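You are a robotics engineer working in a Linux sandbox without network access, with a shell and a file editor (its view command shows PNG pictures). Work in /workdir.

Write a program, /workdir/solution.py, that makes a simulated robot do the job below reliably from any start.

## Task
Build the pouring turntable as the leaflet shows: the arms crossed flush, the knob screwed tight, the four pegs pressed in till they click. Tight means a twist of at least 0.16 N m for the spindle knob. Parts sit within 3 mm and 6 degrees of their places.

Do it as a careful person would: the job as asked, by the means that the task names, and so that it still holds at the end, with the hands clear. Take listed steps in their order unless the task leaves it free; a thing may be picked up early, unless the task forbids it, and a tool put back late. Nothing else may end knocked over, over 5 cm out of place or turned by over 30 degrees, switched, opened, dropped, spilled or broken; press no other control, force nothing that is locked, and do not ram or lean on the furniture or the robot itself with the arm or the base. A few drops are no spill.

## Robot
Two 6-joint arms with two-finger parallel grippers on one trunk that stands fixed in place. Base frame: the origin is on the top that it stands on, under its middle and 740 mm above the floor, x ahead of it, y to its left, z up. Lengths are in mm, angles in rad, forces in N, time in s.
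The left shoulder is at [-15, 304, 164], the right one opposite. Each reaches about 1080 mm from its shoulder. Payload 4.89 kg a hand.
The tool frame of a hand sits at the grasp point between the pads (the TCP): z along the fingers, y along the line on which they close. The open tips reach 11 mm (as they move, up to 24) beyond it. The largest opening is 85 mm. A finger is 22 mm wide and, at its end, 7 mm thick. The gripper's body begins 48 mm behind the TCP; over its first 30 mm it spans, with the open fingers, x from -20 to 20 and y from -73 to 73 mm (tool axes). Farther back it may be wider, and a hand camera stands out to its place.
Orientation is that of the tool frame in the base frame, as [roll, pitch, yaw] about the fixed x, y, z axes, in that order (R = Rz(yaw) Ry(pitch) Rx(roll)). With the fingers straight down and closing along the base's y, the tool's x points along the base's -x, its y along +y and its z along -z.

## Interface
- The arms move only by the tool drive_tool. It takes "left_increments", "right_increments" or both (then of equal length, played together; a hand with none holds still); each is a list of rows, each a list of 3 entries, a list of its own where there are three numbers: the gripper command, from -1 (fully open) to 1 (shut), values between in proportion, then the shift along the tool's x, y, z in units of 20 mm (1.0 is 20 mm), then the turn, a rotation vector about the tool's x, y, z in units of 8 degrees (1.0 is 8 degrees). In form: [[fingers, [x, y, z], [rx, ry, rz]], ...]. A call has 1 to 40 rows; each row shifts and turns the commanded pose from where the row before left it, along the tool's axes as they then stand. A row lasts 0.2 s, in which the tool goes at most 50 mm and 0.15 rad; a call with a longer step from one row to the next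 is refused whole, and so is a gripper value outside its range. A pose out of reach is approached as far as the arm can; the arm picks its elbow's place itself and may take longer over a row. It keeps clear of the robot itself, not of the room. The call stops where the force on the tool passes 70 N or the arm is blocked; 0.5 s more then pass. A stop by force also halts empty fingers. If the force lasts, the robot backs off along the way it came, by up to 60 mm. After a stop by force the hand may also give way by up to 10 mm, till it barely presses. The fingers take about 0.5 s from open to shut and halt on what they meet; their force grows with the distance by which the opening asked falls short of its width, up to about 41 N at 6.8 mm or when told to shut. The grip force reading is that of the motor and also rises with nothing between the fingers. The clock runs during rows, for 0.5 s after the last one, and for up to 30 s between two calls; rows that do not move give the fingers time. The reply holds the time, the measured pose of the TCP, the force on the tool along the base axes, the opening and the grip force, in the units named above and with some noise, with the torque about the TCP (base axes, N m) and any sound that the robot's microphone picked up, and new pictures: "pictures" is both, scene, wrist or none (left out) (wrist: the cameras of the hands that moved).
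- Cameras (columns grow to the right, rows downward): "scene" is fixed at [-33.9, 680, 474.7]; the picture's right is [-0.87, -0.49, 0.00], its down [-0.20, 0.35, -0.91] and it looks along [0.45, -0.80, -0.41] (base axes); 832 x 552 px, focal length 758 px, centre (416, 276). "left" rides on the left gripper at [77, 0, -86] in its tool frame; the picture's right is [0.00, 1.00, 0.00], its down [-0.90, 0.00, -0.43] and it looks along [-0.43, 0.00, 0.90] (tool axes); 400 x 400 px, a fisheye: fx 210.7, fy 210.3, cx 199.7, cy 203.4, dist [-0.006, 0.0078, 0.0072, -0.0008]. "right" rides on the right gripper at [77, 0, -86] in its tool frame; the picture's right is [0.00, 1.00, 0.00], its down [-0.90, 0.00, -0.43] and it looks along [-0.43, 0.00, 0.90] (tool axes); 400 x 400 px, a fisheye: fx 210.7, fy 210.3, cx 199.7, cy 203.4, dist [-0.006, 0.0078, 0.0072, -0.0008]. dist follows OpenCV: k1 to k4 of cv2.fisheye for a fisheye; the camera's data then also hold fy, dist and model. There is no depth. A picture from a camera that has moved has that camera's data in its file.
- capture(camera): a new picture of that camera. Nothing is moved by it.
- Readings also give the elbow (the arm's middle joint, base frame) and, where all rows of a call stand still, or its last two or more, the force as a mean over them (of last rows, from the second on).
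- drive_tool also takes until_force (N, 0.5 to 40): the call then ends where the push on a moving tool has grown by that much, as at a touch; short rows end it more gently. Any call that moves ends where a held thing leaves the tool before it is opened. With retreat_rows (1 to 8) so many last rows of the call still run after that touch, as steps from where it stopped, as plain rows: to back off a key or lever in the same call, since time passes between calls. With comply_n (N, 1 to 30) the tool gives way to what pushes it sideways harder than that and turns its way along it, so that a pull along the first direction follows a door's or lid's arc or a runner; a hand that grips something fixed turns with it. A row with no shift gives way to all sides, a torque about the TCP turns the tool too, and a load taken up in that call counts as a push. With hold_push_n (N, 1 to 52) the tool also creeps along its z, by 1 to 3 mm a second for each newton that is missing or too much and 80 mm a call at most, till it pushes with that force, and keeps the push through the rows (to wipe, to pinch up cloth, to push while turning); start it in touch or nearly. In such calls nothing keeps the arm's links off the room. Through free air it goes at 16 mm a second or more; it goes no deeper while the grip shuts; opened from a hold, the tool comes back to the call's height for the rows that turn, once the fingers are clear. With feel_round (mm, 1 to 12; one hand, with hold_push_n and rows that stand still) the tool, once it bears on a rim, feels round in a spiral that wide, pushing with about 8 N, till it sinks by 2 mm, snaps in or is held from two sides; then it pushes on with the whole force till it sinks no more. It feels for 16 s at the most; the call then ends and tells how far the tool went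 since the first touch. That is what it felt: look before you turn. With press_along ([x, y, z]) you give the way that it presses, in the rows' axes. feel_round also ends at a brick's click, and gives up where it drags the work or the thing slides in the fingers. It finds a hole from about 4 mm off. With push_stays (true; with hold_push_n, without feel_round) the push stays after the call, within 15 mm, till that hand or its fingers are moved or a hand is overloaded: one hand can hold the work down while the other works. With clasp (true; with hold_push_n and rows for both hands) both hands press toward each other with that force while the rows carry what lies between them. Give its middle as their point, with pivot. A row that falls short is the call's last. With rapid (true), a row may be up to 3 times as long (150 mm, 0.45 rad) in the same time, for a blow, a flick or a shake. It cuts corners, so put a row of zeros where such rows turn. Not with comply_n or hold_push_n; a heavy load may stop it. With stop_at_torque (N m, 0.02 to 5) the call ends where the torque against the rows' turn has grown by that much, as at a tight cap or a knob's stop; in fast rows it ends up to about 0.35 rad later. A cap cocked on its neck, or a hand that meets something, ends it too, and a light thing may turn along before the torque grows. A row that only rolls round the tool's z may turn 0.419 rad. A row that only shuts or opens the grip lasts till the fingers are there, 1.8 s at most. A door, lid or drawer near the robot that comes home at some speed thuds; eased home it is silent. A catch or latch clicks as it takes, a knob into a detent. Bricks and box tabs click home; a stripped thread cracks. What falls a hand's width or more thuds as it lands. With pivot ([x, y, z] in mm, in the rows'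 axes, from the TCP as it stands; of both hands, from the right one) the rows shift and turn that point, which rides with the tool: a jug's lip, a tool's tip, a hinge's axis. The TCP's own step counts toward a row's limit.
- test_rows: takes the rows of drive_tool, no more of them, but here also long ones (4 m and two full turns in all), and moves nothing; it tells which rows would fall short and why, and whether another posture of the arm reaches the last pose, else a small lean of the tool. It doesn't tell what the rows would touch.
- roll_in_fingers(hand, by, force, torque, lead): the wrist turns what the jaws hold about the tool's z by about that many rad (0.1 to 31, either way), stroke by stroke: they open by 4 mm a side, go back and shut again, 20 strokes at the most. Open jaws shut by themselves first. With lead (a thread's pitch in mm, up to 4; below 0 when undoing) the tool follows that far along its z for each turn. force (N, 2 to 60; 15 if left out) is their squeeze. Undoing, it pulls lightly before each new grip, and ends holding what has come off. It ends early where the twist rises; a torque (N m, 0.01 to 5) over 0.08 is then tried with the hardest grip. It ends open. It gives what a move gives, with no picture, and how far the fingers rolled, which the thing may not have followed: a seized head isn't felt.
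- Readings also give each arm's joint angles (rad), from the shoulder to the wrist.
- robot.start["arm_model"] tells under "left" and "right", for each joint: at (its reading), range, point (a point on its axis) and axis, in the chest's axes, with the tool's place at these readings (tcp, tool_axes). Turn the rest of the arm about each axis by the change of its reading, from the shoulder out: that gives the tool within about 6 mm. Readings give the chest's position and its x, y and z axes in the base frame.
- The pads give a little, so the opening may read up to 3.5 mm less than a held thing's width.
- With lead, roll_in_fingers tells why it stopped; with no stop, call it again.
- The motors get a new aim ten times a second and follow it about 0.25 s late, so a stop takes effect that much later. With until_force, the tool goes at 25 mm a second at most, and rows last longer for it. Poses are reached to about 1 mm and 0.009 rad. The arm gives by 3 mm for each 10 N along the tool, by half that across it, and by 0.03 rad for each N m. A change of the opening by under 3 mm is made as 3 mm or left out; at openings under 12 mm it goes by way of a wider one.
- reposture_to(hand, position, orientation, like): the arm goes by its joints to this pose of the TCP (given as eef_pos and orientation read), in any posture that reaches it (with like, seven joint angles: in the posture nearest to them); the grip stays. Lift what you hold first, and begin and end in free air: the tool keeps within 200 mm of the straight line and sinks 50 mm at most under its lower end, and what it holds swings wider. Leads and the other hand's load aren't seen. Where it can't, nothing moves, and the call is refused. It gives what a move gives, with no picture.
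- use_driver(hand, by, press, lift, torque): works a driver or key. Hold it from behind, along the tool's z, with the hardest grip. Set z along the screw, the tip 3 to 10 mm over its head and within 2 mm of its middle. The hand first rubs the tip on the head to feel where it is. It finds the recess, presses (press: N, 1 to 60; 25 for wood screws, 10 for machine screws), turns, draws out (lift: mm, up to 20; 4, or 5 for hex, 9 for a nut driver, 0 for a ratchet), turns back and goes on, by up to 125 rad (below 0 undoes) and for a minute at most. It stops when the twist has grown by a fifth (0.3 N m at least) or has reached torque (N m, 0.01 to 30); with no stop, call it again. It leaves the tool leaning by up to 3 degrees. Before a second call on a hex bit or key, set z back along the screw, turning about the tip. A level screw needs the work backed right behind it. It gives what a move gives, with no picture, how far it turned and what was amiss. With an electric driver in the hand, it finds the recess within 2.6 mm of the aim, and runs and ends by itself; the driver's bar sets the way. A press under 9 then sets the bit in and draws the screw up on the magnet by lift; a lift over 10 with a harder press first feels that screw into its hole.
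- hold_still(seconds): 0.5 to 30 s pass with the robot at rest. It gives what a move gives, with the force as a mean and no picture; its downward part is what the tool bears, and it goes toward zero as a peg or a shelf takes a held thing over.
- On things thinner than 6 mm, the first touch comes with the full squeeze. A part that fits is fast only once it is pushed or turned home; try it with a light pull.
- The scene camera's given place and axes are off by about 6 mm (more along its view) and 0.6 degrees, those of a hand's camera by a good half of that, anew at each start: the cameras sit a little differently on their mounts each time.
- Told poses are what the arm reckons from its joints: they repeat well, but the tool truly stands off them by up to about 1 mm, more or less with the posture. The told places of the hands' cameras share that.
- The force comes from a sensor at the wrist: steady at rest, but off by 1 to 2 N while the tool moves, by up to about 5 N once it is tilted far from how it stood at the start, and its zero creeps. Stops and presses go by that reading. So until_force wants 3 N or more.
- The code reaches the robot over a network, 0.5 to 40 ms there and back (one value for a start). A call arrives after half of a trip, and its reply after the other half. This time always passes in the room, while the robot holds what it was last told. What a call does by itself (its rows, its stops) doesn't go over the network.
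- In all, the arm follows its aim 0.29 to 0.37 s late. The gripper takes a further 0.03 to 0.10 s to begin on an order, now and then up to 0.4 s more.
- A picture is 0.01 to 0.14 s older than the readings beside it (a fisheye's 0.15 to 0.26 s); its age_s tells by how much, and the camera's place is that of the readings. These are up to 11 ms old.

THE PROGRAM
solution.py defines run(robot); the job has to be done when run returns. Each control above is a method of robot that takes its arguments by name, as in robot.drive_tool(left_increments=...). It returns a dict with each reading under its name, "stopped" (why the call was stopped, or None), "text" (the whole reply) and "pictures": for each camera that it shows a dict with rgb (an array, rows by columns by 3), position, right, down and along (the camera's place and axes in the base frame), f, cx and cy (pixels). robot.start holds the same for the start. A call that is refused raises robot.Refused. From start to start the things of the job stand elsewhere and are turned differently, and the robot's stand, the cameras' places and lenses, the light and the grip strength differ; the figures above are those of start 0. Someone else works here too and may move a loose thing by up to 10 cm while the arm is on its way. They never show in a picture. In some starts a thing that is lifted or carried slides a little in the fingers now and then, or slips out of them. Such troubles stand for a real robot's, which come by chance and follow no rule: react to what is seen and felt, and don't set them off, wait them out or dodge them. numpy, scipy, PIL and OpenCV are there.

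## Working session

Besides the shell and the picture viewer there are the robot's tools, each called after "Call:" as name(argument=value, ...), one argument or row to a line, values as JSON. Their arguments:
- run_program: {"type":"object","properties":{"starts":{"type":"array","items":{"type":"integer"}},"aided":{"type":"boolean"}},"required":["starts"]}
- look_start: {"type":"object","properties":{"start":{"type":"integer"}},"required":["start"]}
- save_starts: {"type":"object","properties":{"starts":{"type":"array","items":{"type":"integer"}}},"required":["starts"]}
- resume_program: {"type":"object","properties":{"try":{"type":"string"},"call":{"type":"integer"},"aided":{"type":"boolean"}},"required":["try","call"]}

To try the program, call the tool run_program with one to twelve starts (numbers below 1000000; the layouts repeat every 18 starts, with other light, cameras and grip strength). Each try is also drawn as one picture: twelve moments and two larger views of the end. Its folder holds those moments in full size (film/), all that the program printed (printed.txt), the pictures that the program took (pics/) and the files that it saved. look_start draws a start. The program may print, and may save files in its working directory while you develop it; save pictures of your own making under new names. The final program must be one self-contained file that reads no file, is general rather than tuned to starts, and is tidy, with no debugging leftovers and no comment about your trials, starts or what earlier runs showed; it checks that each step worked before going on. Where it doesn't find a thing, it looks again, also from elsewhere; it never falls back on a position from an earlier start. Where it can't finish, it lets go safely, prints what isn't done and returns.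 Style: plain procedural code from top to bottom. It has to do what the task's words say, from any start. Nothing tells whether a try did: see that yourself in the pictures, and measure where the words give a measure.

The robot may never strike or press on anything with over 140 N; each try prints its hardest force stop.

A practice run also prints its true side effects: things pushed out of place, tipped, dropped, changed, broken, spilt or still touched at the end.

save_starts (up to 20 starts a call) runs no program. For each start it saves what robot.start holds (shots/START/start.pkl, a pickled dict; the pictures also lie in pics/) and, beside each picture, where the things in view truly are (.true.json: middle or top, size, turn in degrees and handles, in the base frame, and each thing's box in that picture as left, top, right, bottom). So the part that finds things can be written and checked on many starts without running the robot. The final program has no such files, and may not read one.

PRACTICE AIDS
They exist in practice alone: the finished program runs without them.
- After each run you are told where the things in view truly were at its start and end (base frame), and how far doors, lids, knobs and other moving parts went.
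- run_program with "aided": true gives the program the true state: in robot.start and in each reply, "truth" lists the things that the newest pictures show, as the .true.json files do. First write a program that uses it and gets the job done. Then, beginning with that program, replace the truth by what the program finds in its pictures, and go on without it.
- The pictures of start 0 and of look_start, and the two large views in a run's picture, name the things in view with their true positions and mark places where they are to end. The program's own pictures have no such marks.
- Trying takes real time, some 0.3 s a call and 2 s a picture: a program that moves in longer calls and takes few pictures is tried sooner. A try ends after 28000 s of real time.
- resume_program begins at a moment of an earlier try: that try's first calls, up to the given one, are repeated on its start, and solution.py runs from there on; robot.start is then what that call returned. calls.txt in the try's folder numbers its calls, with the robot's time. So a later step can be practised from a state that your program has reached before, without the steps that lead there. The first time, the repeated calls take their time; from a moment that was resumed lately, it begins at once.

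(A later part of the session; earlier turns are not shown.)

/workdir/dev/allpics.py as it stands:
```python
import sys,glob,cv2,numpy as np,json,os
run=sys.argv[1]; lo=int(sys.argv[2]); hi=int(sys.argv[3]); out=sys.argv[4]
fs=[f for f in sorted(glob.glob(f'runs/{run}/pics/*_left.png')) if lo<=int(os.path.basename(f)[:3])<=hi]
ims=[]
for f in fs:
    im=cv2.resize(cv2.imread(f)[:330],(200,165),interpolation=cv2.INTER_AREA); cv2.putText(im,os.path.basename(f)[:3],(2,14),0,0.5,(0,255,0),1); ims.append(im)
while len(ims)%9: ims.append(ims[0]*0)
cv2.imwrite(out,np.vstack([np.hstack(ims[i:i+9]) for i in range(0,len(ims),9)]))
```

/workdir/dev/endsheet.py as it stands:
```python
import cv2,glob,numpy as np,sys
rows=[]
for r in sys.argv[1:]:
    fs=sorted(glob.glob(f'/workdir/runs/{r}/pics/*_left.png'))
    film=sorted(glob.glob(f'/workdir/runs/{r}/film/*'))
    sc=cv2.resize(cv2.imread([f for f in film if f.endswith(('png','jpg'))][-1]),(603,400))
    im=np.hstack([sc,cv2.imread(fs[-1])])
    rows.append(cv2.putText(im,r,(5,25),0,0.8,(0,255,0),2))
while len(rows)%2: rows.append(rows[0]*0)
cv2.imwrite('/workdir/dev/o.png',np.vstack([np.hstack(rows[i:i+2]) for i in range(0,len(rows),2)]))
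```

Call:
run_program(
  starts=[160,161,162,163,164,165,166,167,168,169,170,171],
)

```text
start 160: the program ran to its end; ended at 588 s after 238 calls; force stops 0; side effects: none; picture: runs/069_start160/film.png
truly, at the start (base frame, mm): spindle foot middle [340.0, 30.0, 49.0], turned -37.0 degrees; ball bearing middle [234.0, -230.0, 10.0], turned 97.0 degrees; hub disc middle [251.0, -329.0, 12.0], turned 97.0 degrees; nylon collar middle [309.0, -221.0, 9.0], turned 97.0 degrees; black arm middle [325.0, 343.0, 12.0], turned -178.0 degrees; teal arm middle [328.0, 273.0, 12.0], turned -178.0 degrees; spindle knob middle [330.0, -319.0, 17.0], turned 97.0 degrees; canvas peg middle [381.0, -192.0, 24.0], turned 97.0 degrees; canvas peg middle [387.0, -242.0, 24.0], turned 97.0 degrees; canvas peg middle [393.0, -292.0, 24.0], turned 97.0 degrees; canvas peg middle [399.0, -341.0, 24.0], turned 97.0 degrees; turntable leaflet middle [593.0, 22.0, 133.0], turned -90.0 degrees; turntable parts tray middle [315.0, -276.0, 9.0], turned -83.0 degrees; turntable arms tray middle [327.0, 308.0, 6.0], turned -88.0 degrees
truly, at the end (base frame, mm): spindle foot middle [340.0, 30.0, 49.0], turned -37.0 degrees; ball bearing middle [340.0, 30.0, 40.0], turned 97.0 degrees; hub disc middle [340.0, 30.0, 54.0], turned 121.0 degrees; nylon collar middle [340.0, 30.0, 83.0], turned 109.0 degrees; black arm middle [340.0, 30.0, 70.0], turned 134.0 degrees; teal arm middle [340.0, 30.0, 70.0], turned -135.0 degrees; spindle knob middle [340.0, 30.0, 101.0], turned 152.0 degrees; canvas peg middle [419.0, -50.0, 85.0], turned 142.0 degrees; canvas peg middle [261.0, 110.0, 85.0], turned -62.0 degrees; canvas peg middle [420.0, 109.0, 84.0],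 turned -128.0 degrees; canvas peg middle [260.0, -49.0, 84.0], turned 52.0 degrees; turntable arms tray middle [327.0, 308.0, 6.0], turned -88.0 degrees; turntable leaflet middle [593.0, 22.0, 133.0], turned -90.0 degrees

start 161: the program ran to its end; ended at 567 s after 227 calls; force stops 0; side effects: none; picture: runs/069_start161/film.png
truly, at the start (base frame, mm): spindle foot middle [239.0, -35.0, 49.0], turned -28.0 degrees; ball bearing middle [199.0, -245.0, 10.0], turned 97.0 degrees; hub disc middle [215.0, -344.0, 12.0], turned 97.0 degrees; nylon collar middle [273.0, -236.0, 9.0], turned 97.0 degrees; black arm middle [333.0, 304.0, 12.0], turned 176.0 degrees; teal arm middle [327.0, 234.0, 12.0], turned 176.0 degrees; spindle knob middle [295.0, -334.0, 17.0], turned 97.0 degrees; canvas peg middle [346.0, -208.0, 24.0], turned 97.0 degrees; canvas peg middle [351.0, -257.0, 24.0], turned 97.0 degrees; canvas peg middle [357.0, -307.0, 24.0], turned 97.0 degrees; canvas peg middle [363.0, -357.0, 24.0], turned 97.0 degrees; turntable leaflet middle [584.0, -85.0, 133.0], turned -92.0 degrees; turntable parts tray middle [280.0, -291.0, 9.0], turned -83.0 degrees; turntable arms tray middle [330.0, 269.0, 6.0], turned -94.0 degrees
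truly, at the end (base frame, mm): spindle foot middle [238.0, -34.0, 49.0], turned -29.0 degrees; ball bearing middle [238.0, -34.0, 40.0], turned 96.0 degrees; hub disc middle [239.0, -34.0, 54.0], turned 125.0 degrees; nylon collar middle [238.0, -34.0, 83.0], turned 115.0 degrees; black arm middle [239.0, -34.0, 70.0], turned 136.0 degrees; teal arm middle [238.0, -34.0, 70.0], turned -134.0 degrees; spindle knob middle [238.0, -34.0, 101.0], turned 151.0 degrees; canvas peg middle [161.0, -116.0, 84.0], turned 54.0 degrees; canvas peg middle [158.0, 44.0, 85.0], turned -61.0 degrees; canvas peg middle [316.0, 47.0, 85.0], turned -127.0 degrees; canvas peg middle [320.0, -112.0, 84.0], turned 144.0 degrees; turntable arms tray middle [330.0, 269.0, 6.0], turned -94.0 degrees

start 162: the program ran to its end; ended at 620 s after 267 calls; force stops 0; side effects: none; picture: runs/069_start162/film.png
truly, at the start (base frame, mm): spindle foot middle [331.0, -23.0, 49.0], turned -2.0 degrees; ball bearing middle [194.0, -270.0, 10.0], turned 89.0 degrees; hub disc middle [198.0, -370.0, 12.0], turned 89.0 degrees; nylon collar middle [269.0, -272.0, 9.0], turned 89.0 degrees; black arm middle [323.0, 261.0, 12.0], turned 175.0 degrees; teal arm middle [316.0, 192.0, 12.0], turned 175.0 degrees; spindle knob middle [278.0, -372.0, 17.0], turned 89.0 degrees; canvas peg middle [345.0, -253.0, 24.0], turned 89.0 degrees; canvas peg middle [344.0, -303.0, 24.0], turned 89.0 degrees; canvas peg middle [343.0, -353.0, 24.0], turned 89.0 degrees; canvas peg middle [342.0, -403.0, 24.0], turned 89.0 degrees; turntable leaflet middle [596.0, -11.0, 133.0], turned -92.0 degrees; turntable arms tray middle [319.0, 227.0, 6.0], turned -95.0 degrees; turntable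 parts tray middle [268.0, -327.0, 9.0], turned -91.0 degrees
truly, at the end (base frame, mm): spindle foot middle [331.0, -22.0, 49.0], turned -2.0 degrees; hub disc middle [331.0, -22.0, 54.0], turned 122.0 degrees; nylon collar middle [331.0, -22.0, 83.0], turned 87.0 degrees; black arm middle [331.0, -22.0, 70.0], turned 136.0 degrees; teal arm middle [331.0, -22.0, 70.0], turned -134.0 degrees; spindle knob middle [331.0, -22.0, 101.0], turned 139.0 degrees; canvas peg middle [251.0, 56.0, 85.0], turned -70.0 degrees; canvas peg middle [409.0, 58.0, 84.0], turned -136.0 degrees; canvas peg middle [252.0, -102.0, 84.0], turned 37.0 degrees; canvas peg middle [412.0, -100.0, 85.0], turned 135.0 degrees; turntable arms tray middle [319.0, 227.0, 6.0], turned -95.0 degrees; yellow t-shirt middle [265.0, 555.0, 22.0], its own corners (two of the hem, then the upper outer ends) [[315.0, 579.0, 3.0], [261.0, 549.0, 2.0], [232.0, 617.0, 1.0], [309.0, 440.0, 1.0]], the middle of its top edge [219.0, 520.0, 2.0], 22% lying open

start 163: the program ran to its end; ended at 565 s after 229 calls; force stops 0; side effects: none; picture: runs/069_start163/film.png
truly, at the start (base frame, mm): spindle foot middle [305.0, 100.0, 49.0], turned 12.0 degrees; ball bearing middle [239.0, -173.0, 10.0], turned 92.0 degrees; hub disc middle [248.0, -273.0, 12.0], turned 92.0 degrees; nylon collar middle [314.0, -171.0, 9.0], turned 92.0 degrees; black arm middle [310.0, 365.0, 12.0], turned 171.0 degrees; teal arm middle [300.0, 296.0, 12.0], turned 171.0 degrees; spindle knob middle [328.0, -270.0, 17.0], turned 92.0 degrees; canvas peg middle [389.0, -148.0, 24.0], turned 92.0 degrees; canvas peg middle [390.0, -198.0, 24.0], turned 92.0 degrees; canvas peg middle [392.0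, -248.0, 24.0], turned 92.0 degrees; canvas peg middle [393.0, -298.0, 24.0], turned 92.0 degrees; turntable leaflet middle [594.0, 77.0, 133.0], turned -89.0 degrees; turntable parts tray middle [316.0, -226.0, 9.0], turned -88.0 degrees; turntable arms tray middle [305.0, 331.0, 6.0], turned -99.0 degrees
truly, at the end (base frame, mm): spindle foot middle [304.0, 101.0, 49.0], turned 12.0 degrees; hub disc middle [305.0, 101.0, 54.0], turned 119.0 degrees; black arm middle [305.0, 101.0, 70.0], turned 135.0 degrees; teal arm middle [304.0, 101.0, 70.0], turned -135.0 degrees; spindle knob middle [304.0, 101.0, 101.0], turned 146.0 degrees; canvas peg middle [383.0, 180.0, 84.0], turned -125.0 degrees; canvas peg middle [385.0, 21.0, 84.0], turned 137.0 degrees; canvas peg middle [225.0, 21.0, 84.0], turned 47.0 degrees; canvas peg middle [225.0, 180.0, 85.0], turned -43.0 degrees; turntable arms tray middle [305.0, 331.0, 6.0], turned -99.0 degrees; turntable leaflet middle [594.0, 77.0, 133.0], turned -89.0 degrees; yellow t-shirt middle [265.0, 655.0, 22.0], its own corners (two of the hem, then the upper outer ends) [[315.0, 679.0, 3.0], [261.0, 649.0, 2.0], [232.0, 717.0, 1.0], [309.0, 540.0, 1.0]], the middle of its top edge [219.0, 620.0, 2.0], 22% lying open

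start 164: the program ran to its end; ended at 602 s after 235 calls; force stops 0; side effects: none; picture: runs/069_start164/film.png
truly, at the start (base frame, mm): spindle foot middle [303.0, 28.0, 49.0], turned -121.0 degrees; ball bearing middle [203.0, -259.0, 10.0], turned 106.0 degrees; hub disc middle [235.0, -354.0, 12.0], turned 106.0 degrees; nylon collar middle [275.0, -238.0, 9.0], turned 106.0 degrees; black arm middle [328.0, 343.0, 12.0], turned -176.0 degrees; teal arm middle [333.0, 274.0, 12.0], turned -176.0 degrees; spindle knob middle [312.0, -332.0, 17.0], turned 106.0 degrees; canvas peg middle [342.0, -199.0, 24.0], turned 106.0 degrees; canvas peg middle [356.0, -247.0, 24.0], turned 106.0 degrees; canvas peg middle [369.0, -295.0, 24.0], turned 106.0 degrees; canvas peg middle [383.0, -343.0, 24.0], turned 106.0 degrees; turntable leaflet middle [571.0, -21.0, 133.0], turned -88.0 degrees; turntable parts tray middle [290.0, -291.0, 9.0], turned -74.0 degrees; turntable arms tray middle [331.0, 308.0, 6.0], turned -86.0 degrees
truly, at the end (base frame, mm): spindle foot middle [303.0, 29.0, 49.0], turned -121.0 degrees; hub disc middle [303.0, 29.0, 54.0], turned 118.0 degrees; black arm middle [303.0, 29.0, 70.0], turned 138.0 degrees; teal arm middle [303.0, 29.0, 70.0], turned -132.0 degrees; spindle knob middle [303.0, 29.0, 101.0], turned 159.0 degrees; canvas peg middle [387.0, -46.0, 84.0], turned 153.0 degrees; canvas peg middle [220.0, 105.0, 85.0], turned -52.0 degrees; canvas peg middle [378.0, 112.0, 85.0], turned -117.0 degrees; canvas peg middle [227.0, -55.0, 84.0], turned 63.0 degrees; turntable arms tray middle [331.0, 308.0, 6.0], turned -86.0 degrees; turntable leaflet middle [571.0, -21.0, 133.0], turned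 -88.0 degrees

start 165: the program ran to its end; ended at 604 s after 236 calls; force stops 0; side effects: none; picture: runs/069_start165/film.png
truly, at the start (base frame, mm): spindle foot middle [334.0, 1.0, 49.0], turned 102.0 degrees; ball bearing middle [219.0, -233.0, 10.0], turned 98.0 degrees; hub disc middle [238.0, -332.0, 12.0], turned 98.0 degrees; nylon collar middle [293.0, -223.0, 9.0], turned 98.0 degrees; black arm middle [314.0, 307.0, 12.0], turned -179.0 degrees; teal arm middle [315.0, 237.0, 12.0], turned -179.0 degrees; spindle knob middle [317.0, -320.0, 17.0], turned 98.0 degrees; canvas peg middle [364.0, -192.0, 24.0], turned 98.0 degrees; canvas peg middle [372.0, -241.0, 24.0], turned 98.0 degrees; canvas peg middle [379.0, -291.0, 24.0], turned 98.0 degrees; canvas peg middle [386.0, -340.0, 24.0], turned 98.0 degrees; turntable leaflet middle [580.0, 52.0, 133.0], turned -89.0 degrees; turntable parts tray middle [301.0, -277.0, 9.0], turned -82.0 degrees; turntable arms tray middle [314.0, 272.0, 6.0], turned -89.0 degrees
truly, at the end (base frame, mm): spindle foot middle [334.0, 2.0, 49.0], turned 102.0 degrees; hub disc middle [334.0, 2.0, 54.0], turned 112.0 degrees; black arm middle [334.0, 2.0, 70.0], turned 136.0 degrees; teal arm middle [334.0, 2.0, 70.0], turned -134.0 degrees; spindle knob middle [334.0, 2.0, 101.0], turned 152.0 degrees; canvas peg middle [412.0, 82.0, 84.0], turned 45.0 degrees; canvas peg middle [414.0, -77.0, 84.0], turned 145.0 degrees; canvas peg middle [254.0, 80.0, 84.0], turned -61.0 degrees; canvas peg middle [255.0, -79.0, 85.0], turned 55.0 degrees; turntable arms tray middle [314.0, 272.0, 6.0], turned -89.0 degrees; yellow t-shirt middle [265.0, 605.0, 22.0], its own corners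 (two of the hem, then the upper outer ends) [[315.0, 629.0, 3.0], [261.0, 599.0, 2.0], [232.0, 667.0, 1.0], [309.0, 490.0, 1.0]], the middle of its top edge [219.0, 570.0, 2.0], 22% lying open; turntable leaflet middle [580.0, 52.0, 133.0], turned -89.0 degrees

start 166: the program ran to its end; ended at 582 s after 228 calls; force stops 0; side effects: none; picture: runs/069_start166/film.png
truly, at the start (base frame, mm): spindle foot middle [230.0, 65.0, 49.0], turned -74.0 degrees; ball bearing middle [211.0, -194.0, 10.0], turned 94.0 degrees; hub disc middle [224.0, -293.0, 12.0], turned 94.0 degrees; nylon collar middle [286.0, -188.0, 9.0], turned 94.0 degrees; black arm middle [313.0, 349.0, 12.0], turned -168.0 degrees; teal arm middle [328.0, 281.0, 12.0], turned -168.0 degrees; spindle knob middle [304.0, -287.0, 17.0], turned 94.0 degrees; canvas peg middle [360.0, -162.0, 24.0], turned 94.0 degrees; canvas peg middle [363.0, -212.0, 24.0], turned 94.0 degrees; canvas peg middle [367.0, -262.0, 24.0], turned 94.0 degrees; canvas peg middle [371.0, -312.0, 24.0], turned 94.0 degrees; turntable leaflet middle [560.0, -45.0, 133.0], turned -87.0 degrees; turntable parts tray middle [290.0, -243.0, 9.0], turned -86.0 degrees; turntable arms tray middle [320.0, 315.0, 6.0], turned -78.0 degrees
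truly, at the end (base frame, mm): spindle foot middle [230.0, 66.0, 49.0], turned -74.0 degrees; hub disc middle [230.0, 66.0, 54.0], turned 124.0 degrees; nylon collar middle [229.0, 66.0, 83.0], turned 95.0 degrees; black arm middle [230.0, 66.0, 70.0], turned 139.0 degrees; teal arm middle [230.0, 65.0, 70.0], turned -131.0 degrees; spindle knob middle [230.0, 66.0, 101.0], turned -4.0 degrees; canvas peg middle [315.0, -8.0, 84.0], turned 143.0 degrees; canvas peg middle [156.0, -20.0, 84.0], turned 55.0 degrees; canvas peg middle [145.0, 139.0, 85.0], turned -60.0 degrees; canvas peg middle [303.0, 150.0, 84.0], turned -127.0 degrees; turntable arms tray middle [320.0, 315.0, 6.0], turned -78.0 degrees

start 167: the program ran to its end; ended at 599 s after 253 calls; force stops 0; side effects: none; picture: runs/069_start167/film.png
truly, at the start (base frame, mm): spindle foot middle [264.0, 54.0, 49.0], turned 91.0 degrees; ball bearing middle [212.0, -247.0, 10.0], turned 104.0 degrees; hub disc middle [241.0, -342.0, 12.0], turned 104.0 degrees; nylon collar middle [284.0, -228.0, 9.0], turned 104.0 degrees; black arm middle [333.0, 338.0, 12.0], turned 174.0 degrees; teal arm middle [325.0, 268.0, 12.0], turned 174.0 degrees; spindle knob middle [319.0, -323.0, 17.0], turned 104.0 degrees; canvas peg middle [352.0, -190.0, 24.0], turned 104.0 degrees; canvas peg middle [365.0, -239.0, 24.0], turned 104.0 degrees; canvas peg middle [377.0, -287.0, 24.0], turned 104.0 degrees; canvas peg middle [389.0, -336.0, 24.0], turned 104.0 degrees; turntable leaflet middle [591.0, -31.0, 133.0], turned -88.0 degrees; dial tray middle [517.0, 35.0, 665.0], turned -90.0 degrees; clock movement middle [404.0, 35.0, 671.0], turned -90.0 degrees; turntable parts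 tray middle [298.0, -281.0, 9.0], turned -76.0 degrees; turntable arms tray middle [329.0, 303.0, 6.0], turned -96.0 degrees
truly, at the end (base frame, mm): spindle foot middle [264.0, 55.0, 49.0], turned 91.0 degrees; hub disc middle [264.0, 55.0, 54.0], turned 121.0 degrees; black arm middle [264.0, 55.0, 70.0], turned 137.0 degrees; teal arm middle [264.0, 55.0, 70.0], turned -133.0 degrees; spindle knob middle [264.0, 55.0, 101.0], turned 159.0 degrees; canvas peg middle [187.0, -28.0, 85.0], turned 61.0 degrees; canvas peg middle [182.0, 132.0, 85.0], turned -55.0 degrees; canvas peg middle [341.0, 137.0, 85.0], turned -119.0 degrees; canvas peg middle [346.0, -22.0, 84.0], turned 151.0 degrees; turntable arms tray middle [329.0, 303.0, 6.0], turned -96.0 degrees; yellow t-shirt middle [265.0, 605.0, 22.0], its own corners (two of the hem, then the upper outer ends) [[315.0, 629.0, 3.0], [261.0, 599.0, 2.0], [232.0, 667.0, 1.0], [309.0, 490.0, 1.0]], the middle of its top edge [219.0, 570.0, 2.0], 22% lying open

start 168: the program ran to its end; ended at 596 s after 250 calls; force stops 0; side effects: none; picture: runs/069_start168/film.png
truly, at the start (base frame, mm): spindle foot middle [284.0, 13.0, 49.0], turned -23.0 degrees; ball bearing middle [231.0, -241.0, 10.0], turned 103.0 degrees; hub disc middle [259.0, -337.0, 12.0], turned 103.0 degrees; nylon collar middle [304.0, -224.0, 9.0], turned 103.0 degrees; black arm middle [274.0, 274.0, 12.0], turned -178.0 degrees; teal arm middle [277.0, 205.0, 12.0], turned -178.0 degrees; spindle knob middle [336.0, -319.0, 17.0], turned 103.0 degrees; canvas peg middle [373.0, -188.0, 24.0], turned 103.0 degrees; canvas peg middle [384.0, -237.0, 24.0], turned 103.0 degrees; canvas peg middle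 [395.0, -285.0, 24.0], turned 103.0 degrees; canvas peg middle [407.0, -334.0, 24.0], turned 103.0 degrees; turntable leaflet middle [586.0, 46.0, 133.0], turned -90.0 degrees; turntable parts tray middle [317.0, -278.0, 9.0], turned -77.0 degrees; turntable arms tray middle [275.0, 239.0, 6.0], turned -88.0 degrees
truly, at the end (base frame, mm): spindle foot middle [284.0, 13.0, 49.0], turned -23.0 degrees; hub disc middle [285.0, 13.0, 54.0], turned 119.0 degrees; nylon collar middle [284.0, 13.0, 83.0], turned 112.0 degrees; black arm middle [284.0, 13.0, 70.0], turned 137.0 degrees; teal arm middle [284.0, 13.0, 70.0], turned -133.0 degrees; spindle knob middle [284.0, 13.0, 101.0], turned 156.0 degrees; canvas peg middle [203.0, 90.0, 85.0], turned -57.0 degrees; canvas peg middle [362.0, 94.0, 85.0], turned -121.0 degrees; canvas peg middle [366.0, -64.0, 84.0], turned 150.0 degrees; canvas peg middle [207.0, -69.0, 84.0], turned 60.0 degrees; turntable arms tray middle [275.0, 239.0, 6.0], turned -88.0 degrees; yellow t-shirt middle [265.0, 605.0, 22.0], its own corners (two of the hem, then the upper outer ends) [[315.0, 629.0, 3.0], [261.0, 599.0, 2.0], [232.0, 667.0, 1.0], [309.0, 490.0, 1.0]], the middle of its top edge [219.0, 570.0, 2.0], 22% lying open; turntable leaflet middle [586.0, 46.0, 133.0], turned -90.0 degrees

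start 169: the program ran to its end; ended at 584 s after 232 calls; force stops 0; side effects: none; picture: runs/069_start169/film.png
truly, at the start (base frame, mm): spindle foot middle [242.0, 58.0, 49.0], turned -122.0 degrees; ball bearing middle [228.0, -211.0, 10.0], turned 91.0 degrees; hub disc middle [235.0, -311.0, 12.0], turned 91.0 degrees; nylon collar middle [303.0, -210.0, 9.0], turned 91.0 degrees; black arm middle [318.0, 328.0, 12.0], turned -176.0 degrees; teal arm middle [323.0, 258.0, 12.0], turned -176.0 degrees; spindle knob middle [315.0, -310.0, 17.0], turned 91.0 degrees; canvas peg middle [378.0, -188.0, 24.0], turned 91.0 degrees; canvas peg middle [379.0, -238.0, 24.0], turned 91.0 degrees; canvas peg middle [380.0, -288.0, 24.0], turned 91.0 degrees; canvas peg middle [381.0, -338.0, 24.0], turned 91.0 degrees; turntable leaflet middle [594.0, 22.0, 133.0], turned -90.0 degrees; turntable parts tray middle [304.0, -265.0, 9.0], turned -89.0 degrees; turntable arms tray middle [321.0, 293.0, 6.0], turned -86.0 degrees
truly, at the end (base frame, mm): spindle foot middle [242.0, 59.0, 49.0], turned -121.0 degrees; hub disc middle [242.0, 59.0, 54.0], turned 119.0 degrees; black arm middle [242.0, 59.0, 70.0], turned 136.0 degrees; teal arm middle [242.0, 59.0, 70.0], turned -134.0 degrees; spindle knob middle [242.0, 59.0, 101.0], turned 146.0 degrees; canvas peg middle [324.0, -19.0, 85.0], turned 138.0 degrees; canvas peg middle [320.0, 140.0, 84.0], turned -132.0 degrees; canvas peg middle [161.0, 136.0, 84.0], turned -68.0 degrees; canvas peg middle [164.0, -23.0, 84.0], turned 48.0 degrees; turntable arms tray middle [321.0, 293.0, 6.0], turned -86.0 degrees; yellow t-shirt middle [265.0, 605.0, 22.0], its own corners (two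 of the hem, then the upper outer ends) [[315.0, 629.0, 3.0], [261.0, 599.0, 2.0], [232.0, 667.0, 1.0], [309.0, 490.0, 1.0]], the middle of its top edge [219.0, 570.0, 2.0], 22% lying open; turntable leaflet middle [594.0, 22.0, 133.0], turned -90.0 degrees

start 170: the program ran to its end; ended at 558 s after 231 calls; force stops 0; side effects: none; picture: runs/069_start170/film.png
truly, at the start (base frame, mm): spindle foot middle [239.0, 12.0, 49.0], turned 144.0 degrees; ball bearing middle [200.0, -208.0, 10.0], turned 95.0 degrees; hub disc middle [214.0, -307.0, 12.0], turned 95.0 degrees; nylon collar middle [274.0, -201.0, 9.0], turned 95.0 degrees; black arm middle [327.0, 368.0, 12.0], turned 177.0 degrees; teal arm middle [322.0, 299.0, 12.0], turned 177.0 degrees; spindle knob middle [294.0, -300.0, 17.0], turned 95.0 degrees; canvas peg middle [347.0, -174.0, 24.0], turned 95.0 degrees; canvas peg middle [352.0, -224.0, 24.0], turned 95.0 degrees; canvas peg middle [357.0, -274.0, 24.0], turned 95.0 degrees; canvas peg middle [361.0, -324.0, 24.0], turned 95.0 degrees; turntable leaflet middle [542.0, -6.0, 133.0], turned -92.0 degrees; turntable parts tray middle [280.0, -256.0, 9.0], turned -85.0 degrees; turntable arms tray middle [325.0, 334.0, 6.0], turned -93.0 degrees
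truly, at the end (base frame, mm): spindle foot middle [238.0, 12.0, 49.0], turned 144.0 degrees; hub disc middle [239.0, 13.0, 54.0], turned 125.0 degrees; black arm middle [239.0, 12.0, 70.0], turned 134.0 degrees; teal arm middle [239.0, 12.0, 70.0], turned -136.0 degrees; spindle knob middle [238.0, 12.0, 101.0], turned 150.0 degrees; canvas peg middle [317.0, -69.0, 85.0], turned 141.0 degrees; canvas peg middle [320.0, 90.0, 84.0], turned -130.0 degrees; canvas peg middle [161.0, 94.0, 84.0], turned -64.0 degrees; canvas peg middle [157.0, -66.0, 84.0], turned 51.0 degrees; turntable arms tray middle [325.0, 334.0, 6.0], turned -93.0 degrees; yellow t-shirt middle [265.0, 605.0, 22.0], its own corners (two of the hem, then the upper outer ends) [[315.0, 629.0, 3.0], [261.0, 599.0, 2.0], [232.0, 667.0, 1.0], [309.0, 490.0, 1.0]], the middle of its top edge [219.0, 570.0, 2.0], 22% lying open; turntable leaflet middle [542.0, -6.0, 133.0], turned -92.0 degrees

start 171: the program ran to its end; ended at 569 s after 229 calls; force stops 0; side effects: none; picture: runs/069_start171/film.png
truly, at the start (base frame, mm): spindle foot middle [273.0, 5.0, 49.0], turned -160.0 degrees; ball bearing middle [211.0, -197.0, 10.0], turned 90.0 degrees; hub disc middle [216.0, -297.0, 12.0], turned 90.0 degrees; nylon collar middle [286.0, -197.0, 9.0], turned 90.0 degrees; black arm middle [273.0, 270.0, 12.0], turned -178.0 degrees; teal arm middle [276.0, 200.0, 12.0], turned -178.0 degrees; spindle knob middle [296.0, -297.0, 17.0], turned 90.0 degrees; canvas peg middle [361.0, -177.0, 24.0], turned 90.0 degrees; canvas peg middle [361.0, -227.0, 24.0], turned 90.0 degrees; canvas peg middle [361.0, -277.0, 24.0], turned 90.0 degrees; canvas peg middle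 [361.0, -327.0, 24.0], turned 90.0 degrees; turntable leaflet middle [576.0, 40.0, 133.0], turned -95.0 degrees; turntable parts tray middle [286.0, -252.0, 9.0], turned -90.0 degrees; turntable arms tray middle [275.0, 235.0, 6.0], turned -88.0 degrees
truly, at the end (base frame, mm): spindle foot middle [272.0, 5.0, 49.0], turned -160.0 degrees; ball bearing middle [272.0, 5.0, 40.0], turned 88.0 degrees; hub disc middle [273.0, 5.0, 54.0], turned 119.0 degrees; nylon collar middle [272.0, 5.0, 83.0], turned 92.0 degrees; black arm middle [273.0, 5.0, 70.0], turned 136.0 degrees; teal arm middle [272.0, 5.0, 70.0], turned -134.0 degrees; spindle knob middle [272.0, 5.0, 101.0], turned 142.0 degrees; canvas peg middle [191.0, 82.0, 85.0], turned -69.0 degrees; canvas peg middle [349.0, 86.0, 85.0], turned -133.0 degrees; canvas peg middle [354.0, -73.0, 84.0], turned 137.0 degrees; canvas peg middle [194.0, -77.0, 84.0], turned 47.0 degrees; turntable arms tray middle [275.0, 235.0, 6.0], turned -88.0 degrees; turntable leaflet middle [576.0, 40.0, 133.0], turned -95.0 degrees
```

```bash
cd /workdir && wc -c runs/069_*/printed.txt runs/067_*/printed.txt | tail -1; python3 dev/endsheet.py $(cd runs; ls -d 069_*) && python3 -c "
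import cv2; im=cv2.imread('dev/o.png'); cv2.imwrite('dev/end069.png',cv2.resize(im,None,fx=0.65,fy=0.65,interpolation=cv2.INTER_AREA))"; for s in 162 167 168; do python3 dev/allpics.py 069_start$s 19 400 dev/a$s.png; done; for r in runs/067_* runs/069_*; do echo -n "$(basename $r) pics $(ls $r/pics/*_left.png | wc -l) rolls $(grep -c roll_in $r/calls.txt); "; done
```

```text
0 total
067_start148 pics 68 rolls 4; 067_start149 pics 70 rolls 4; 067_start150 pics 74 rolls 4; 067_start151 pics 68 rolls 4; 067_start152 pics 78 rolls 4; 067_start153 pics 71 rolls 4; 067_start154 pics 72 rolls 4; 067_start155 pics 71 rolls 4; 067_start156 pics 69 rolls 4; 067_start157 pics 70 rolls 4; 067_start158 pics 68 rolls 4; 067_start159 pics 69 rolls 4; 069_start160 pics 73 rolls 4; 069_start161 pics 68 rolls 4; 069_start162 pics 77 rolls 5; 069_start163 pics 70 rolls 4; 069_start164 pics 71 rolls 4; 069_start165 pics 68 rolls 5; 069_start166 pics 69 rolls 4; 069_start167 pics 72 rolls 4; 069_start168 pics 70 rolls 4; 069_start169 pics 69 rolls 4; 069_start170 pics 69 rolls 4; 069_start171 pics 70 rolls 4; 
```

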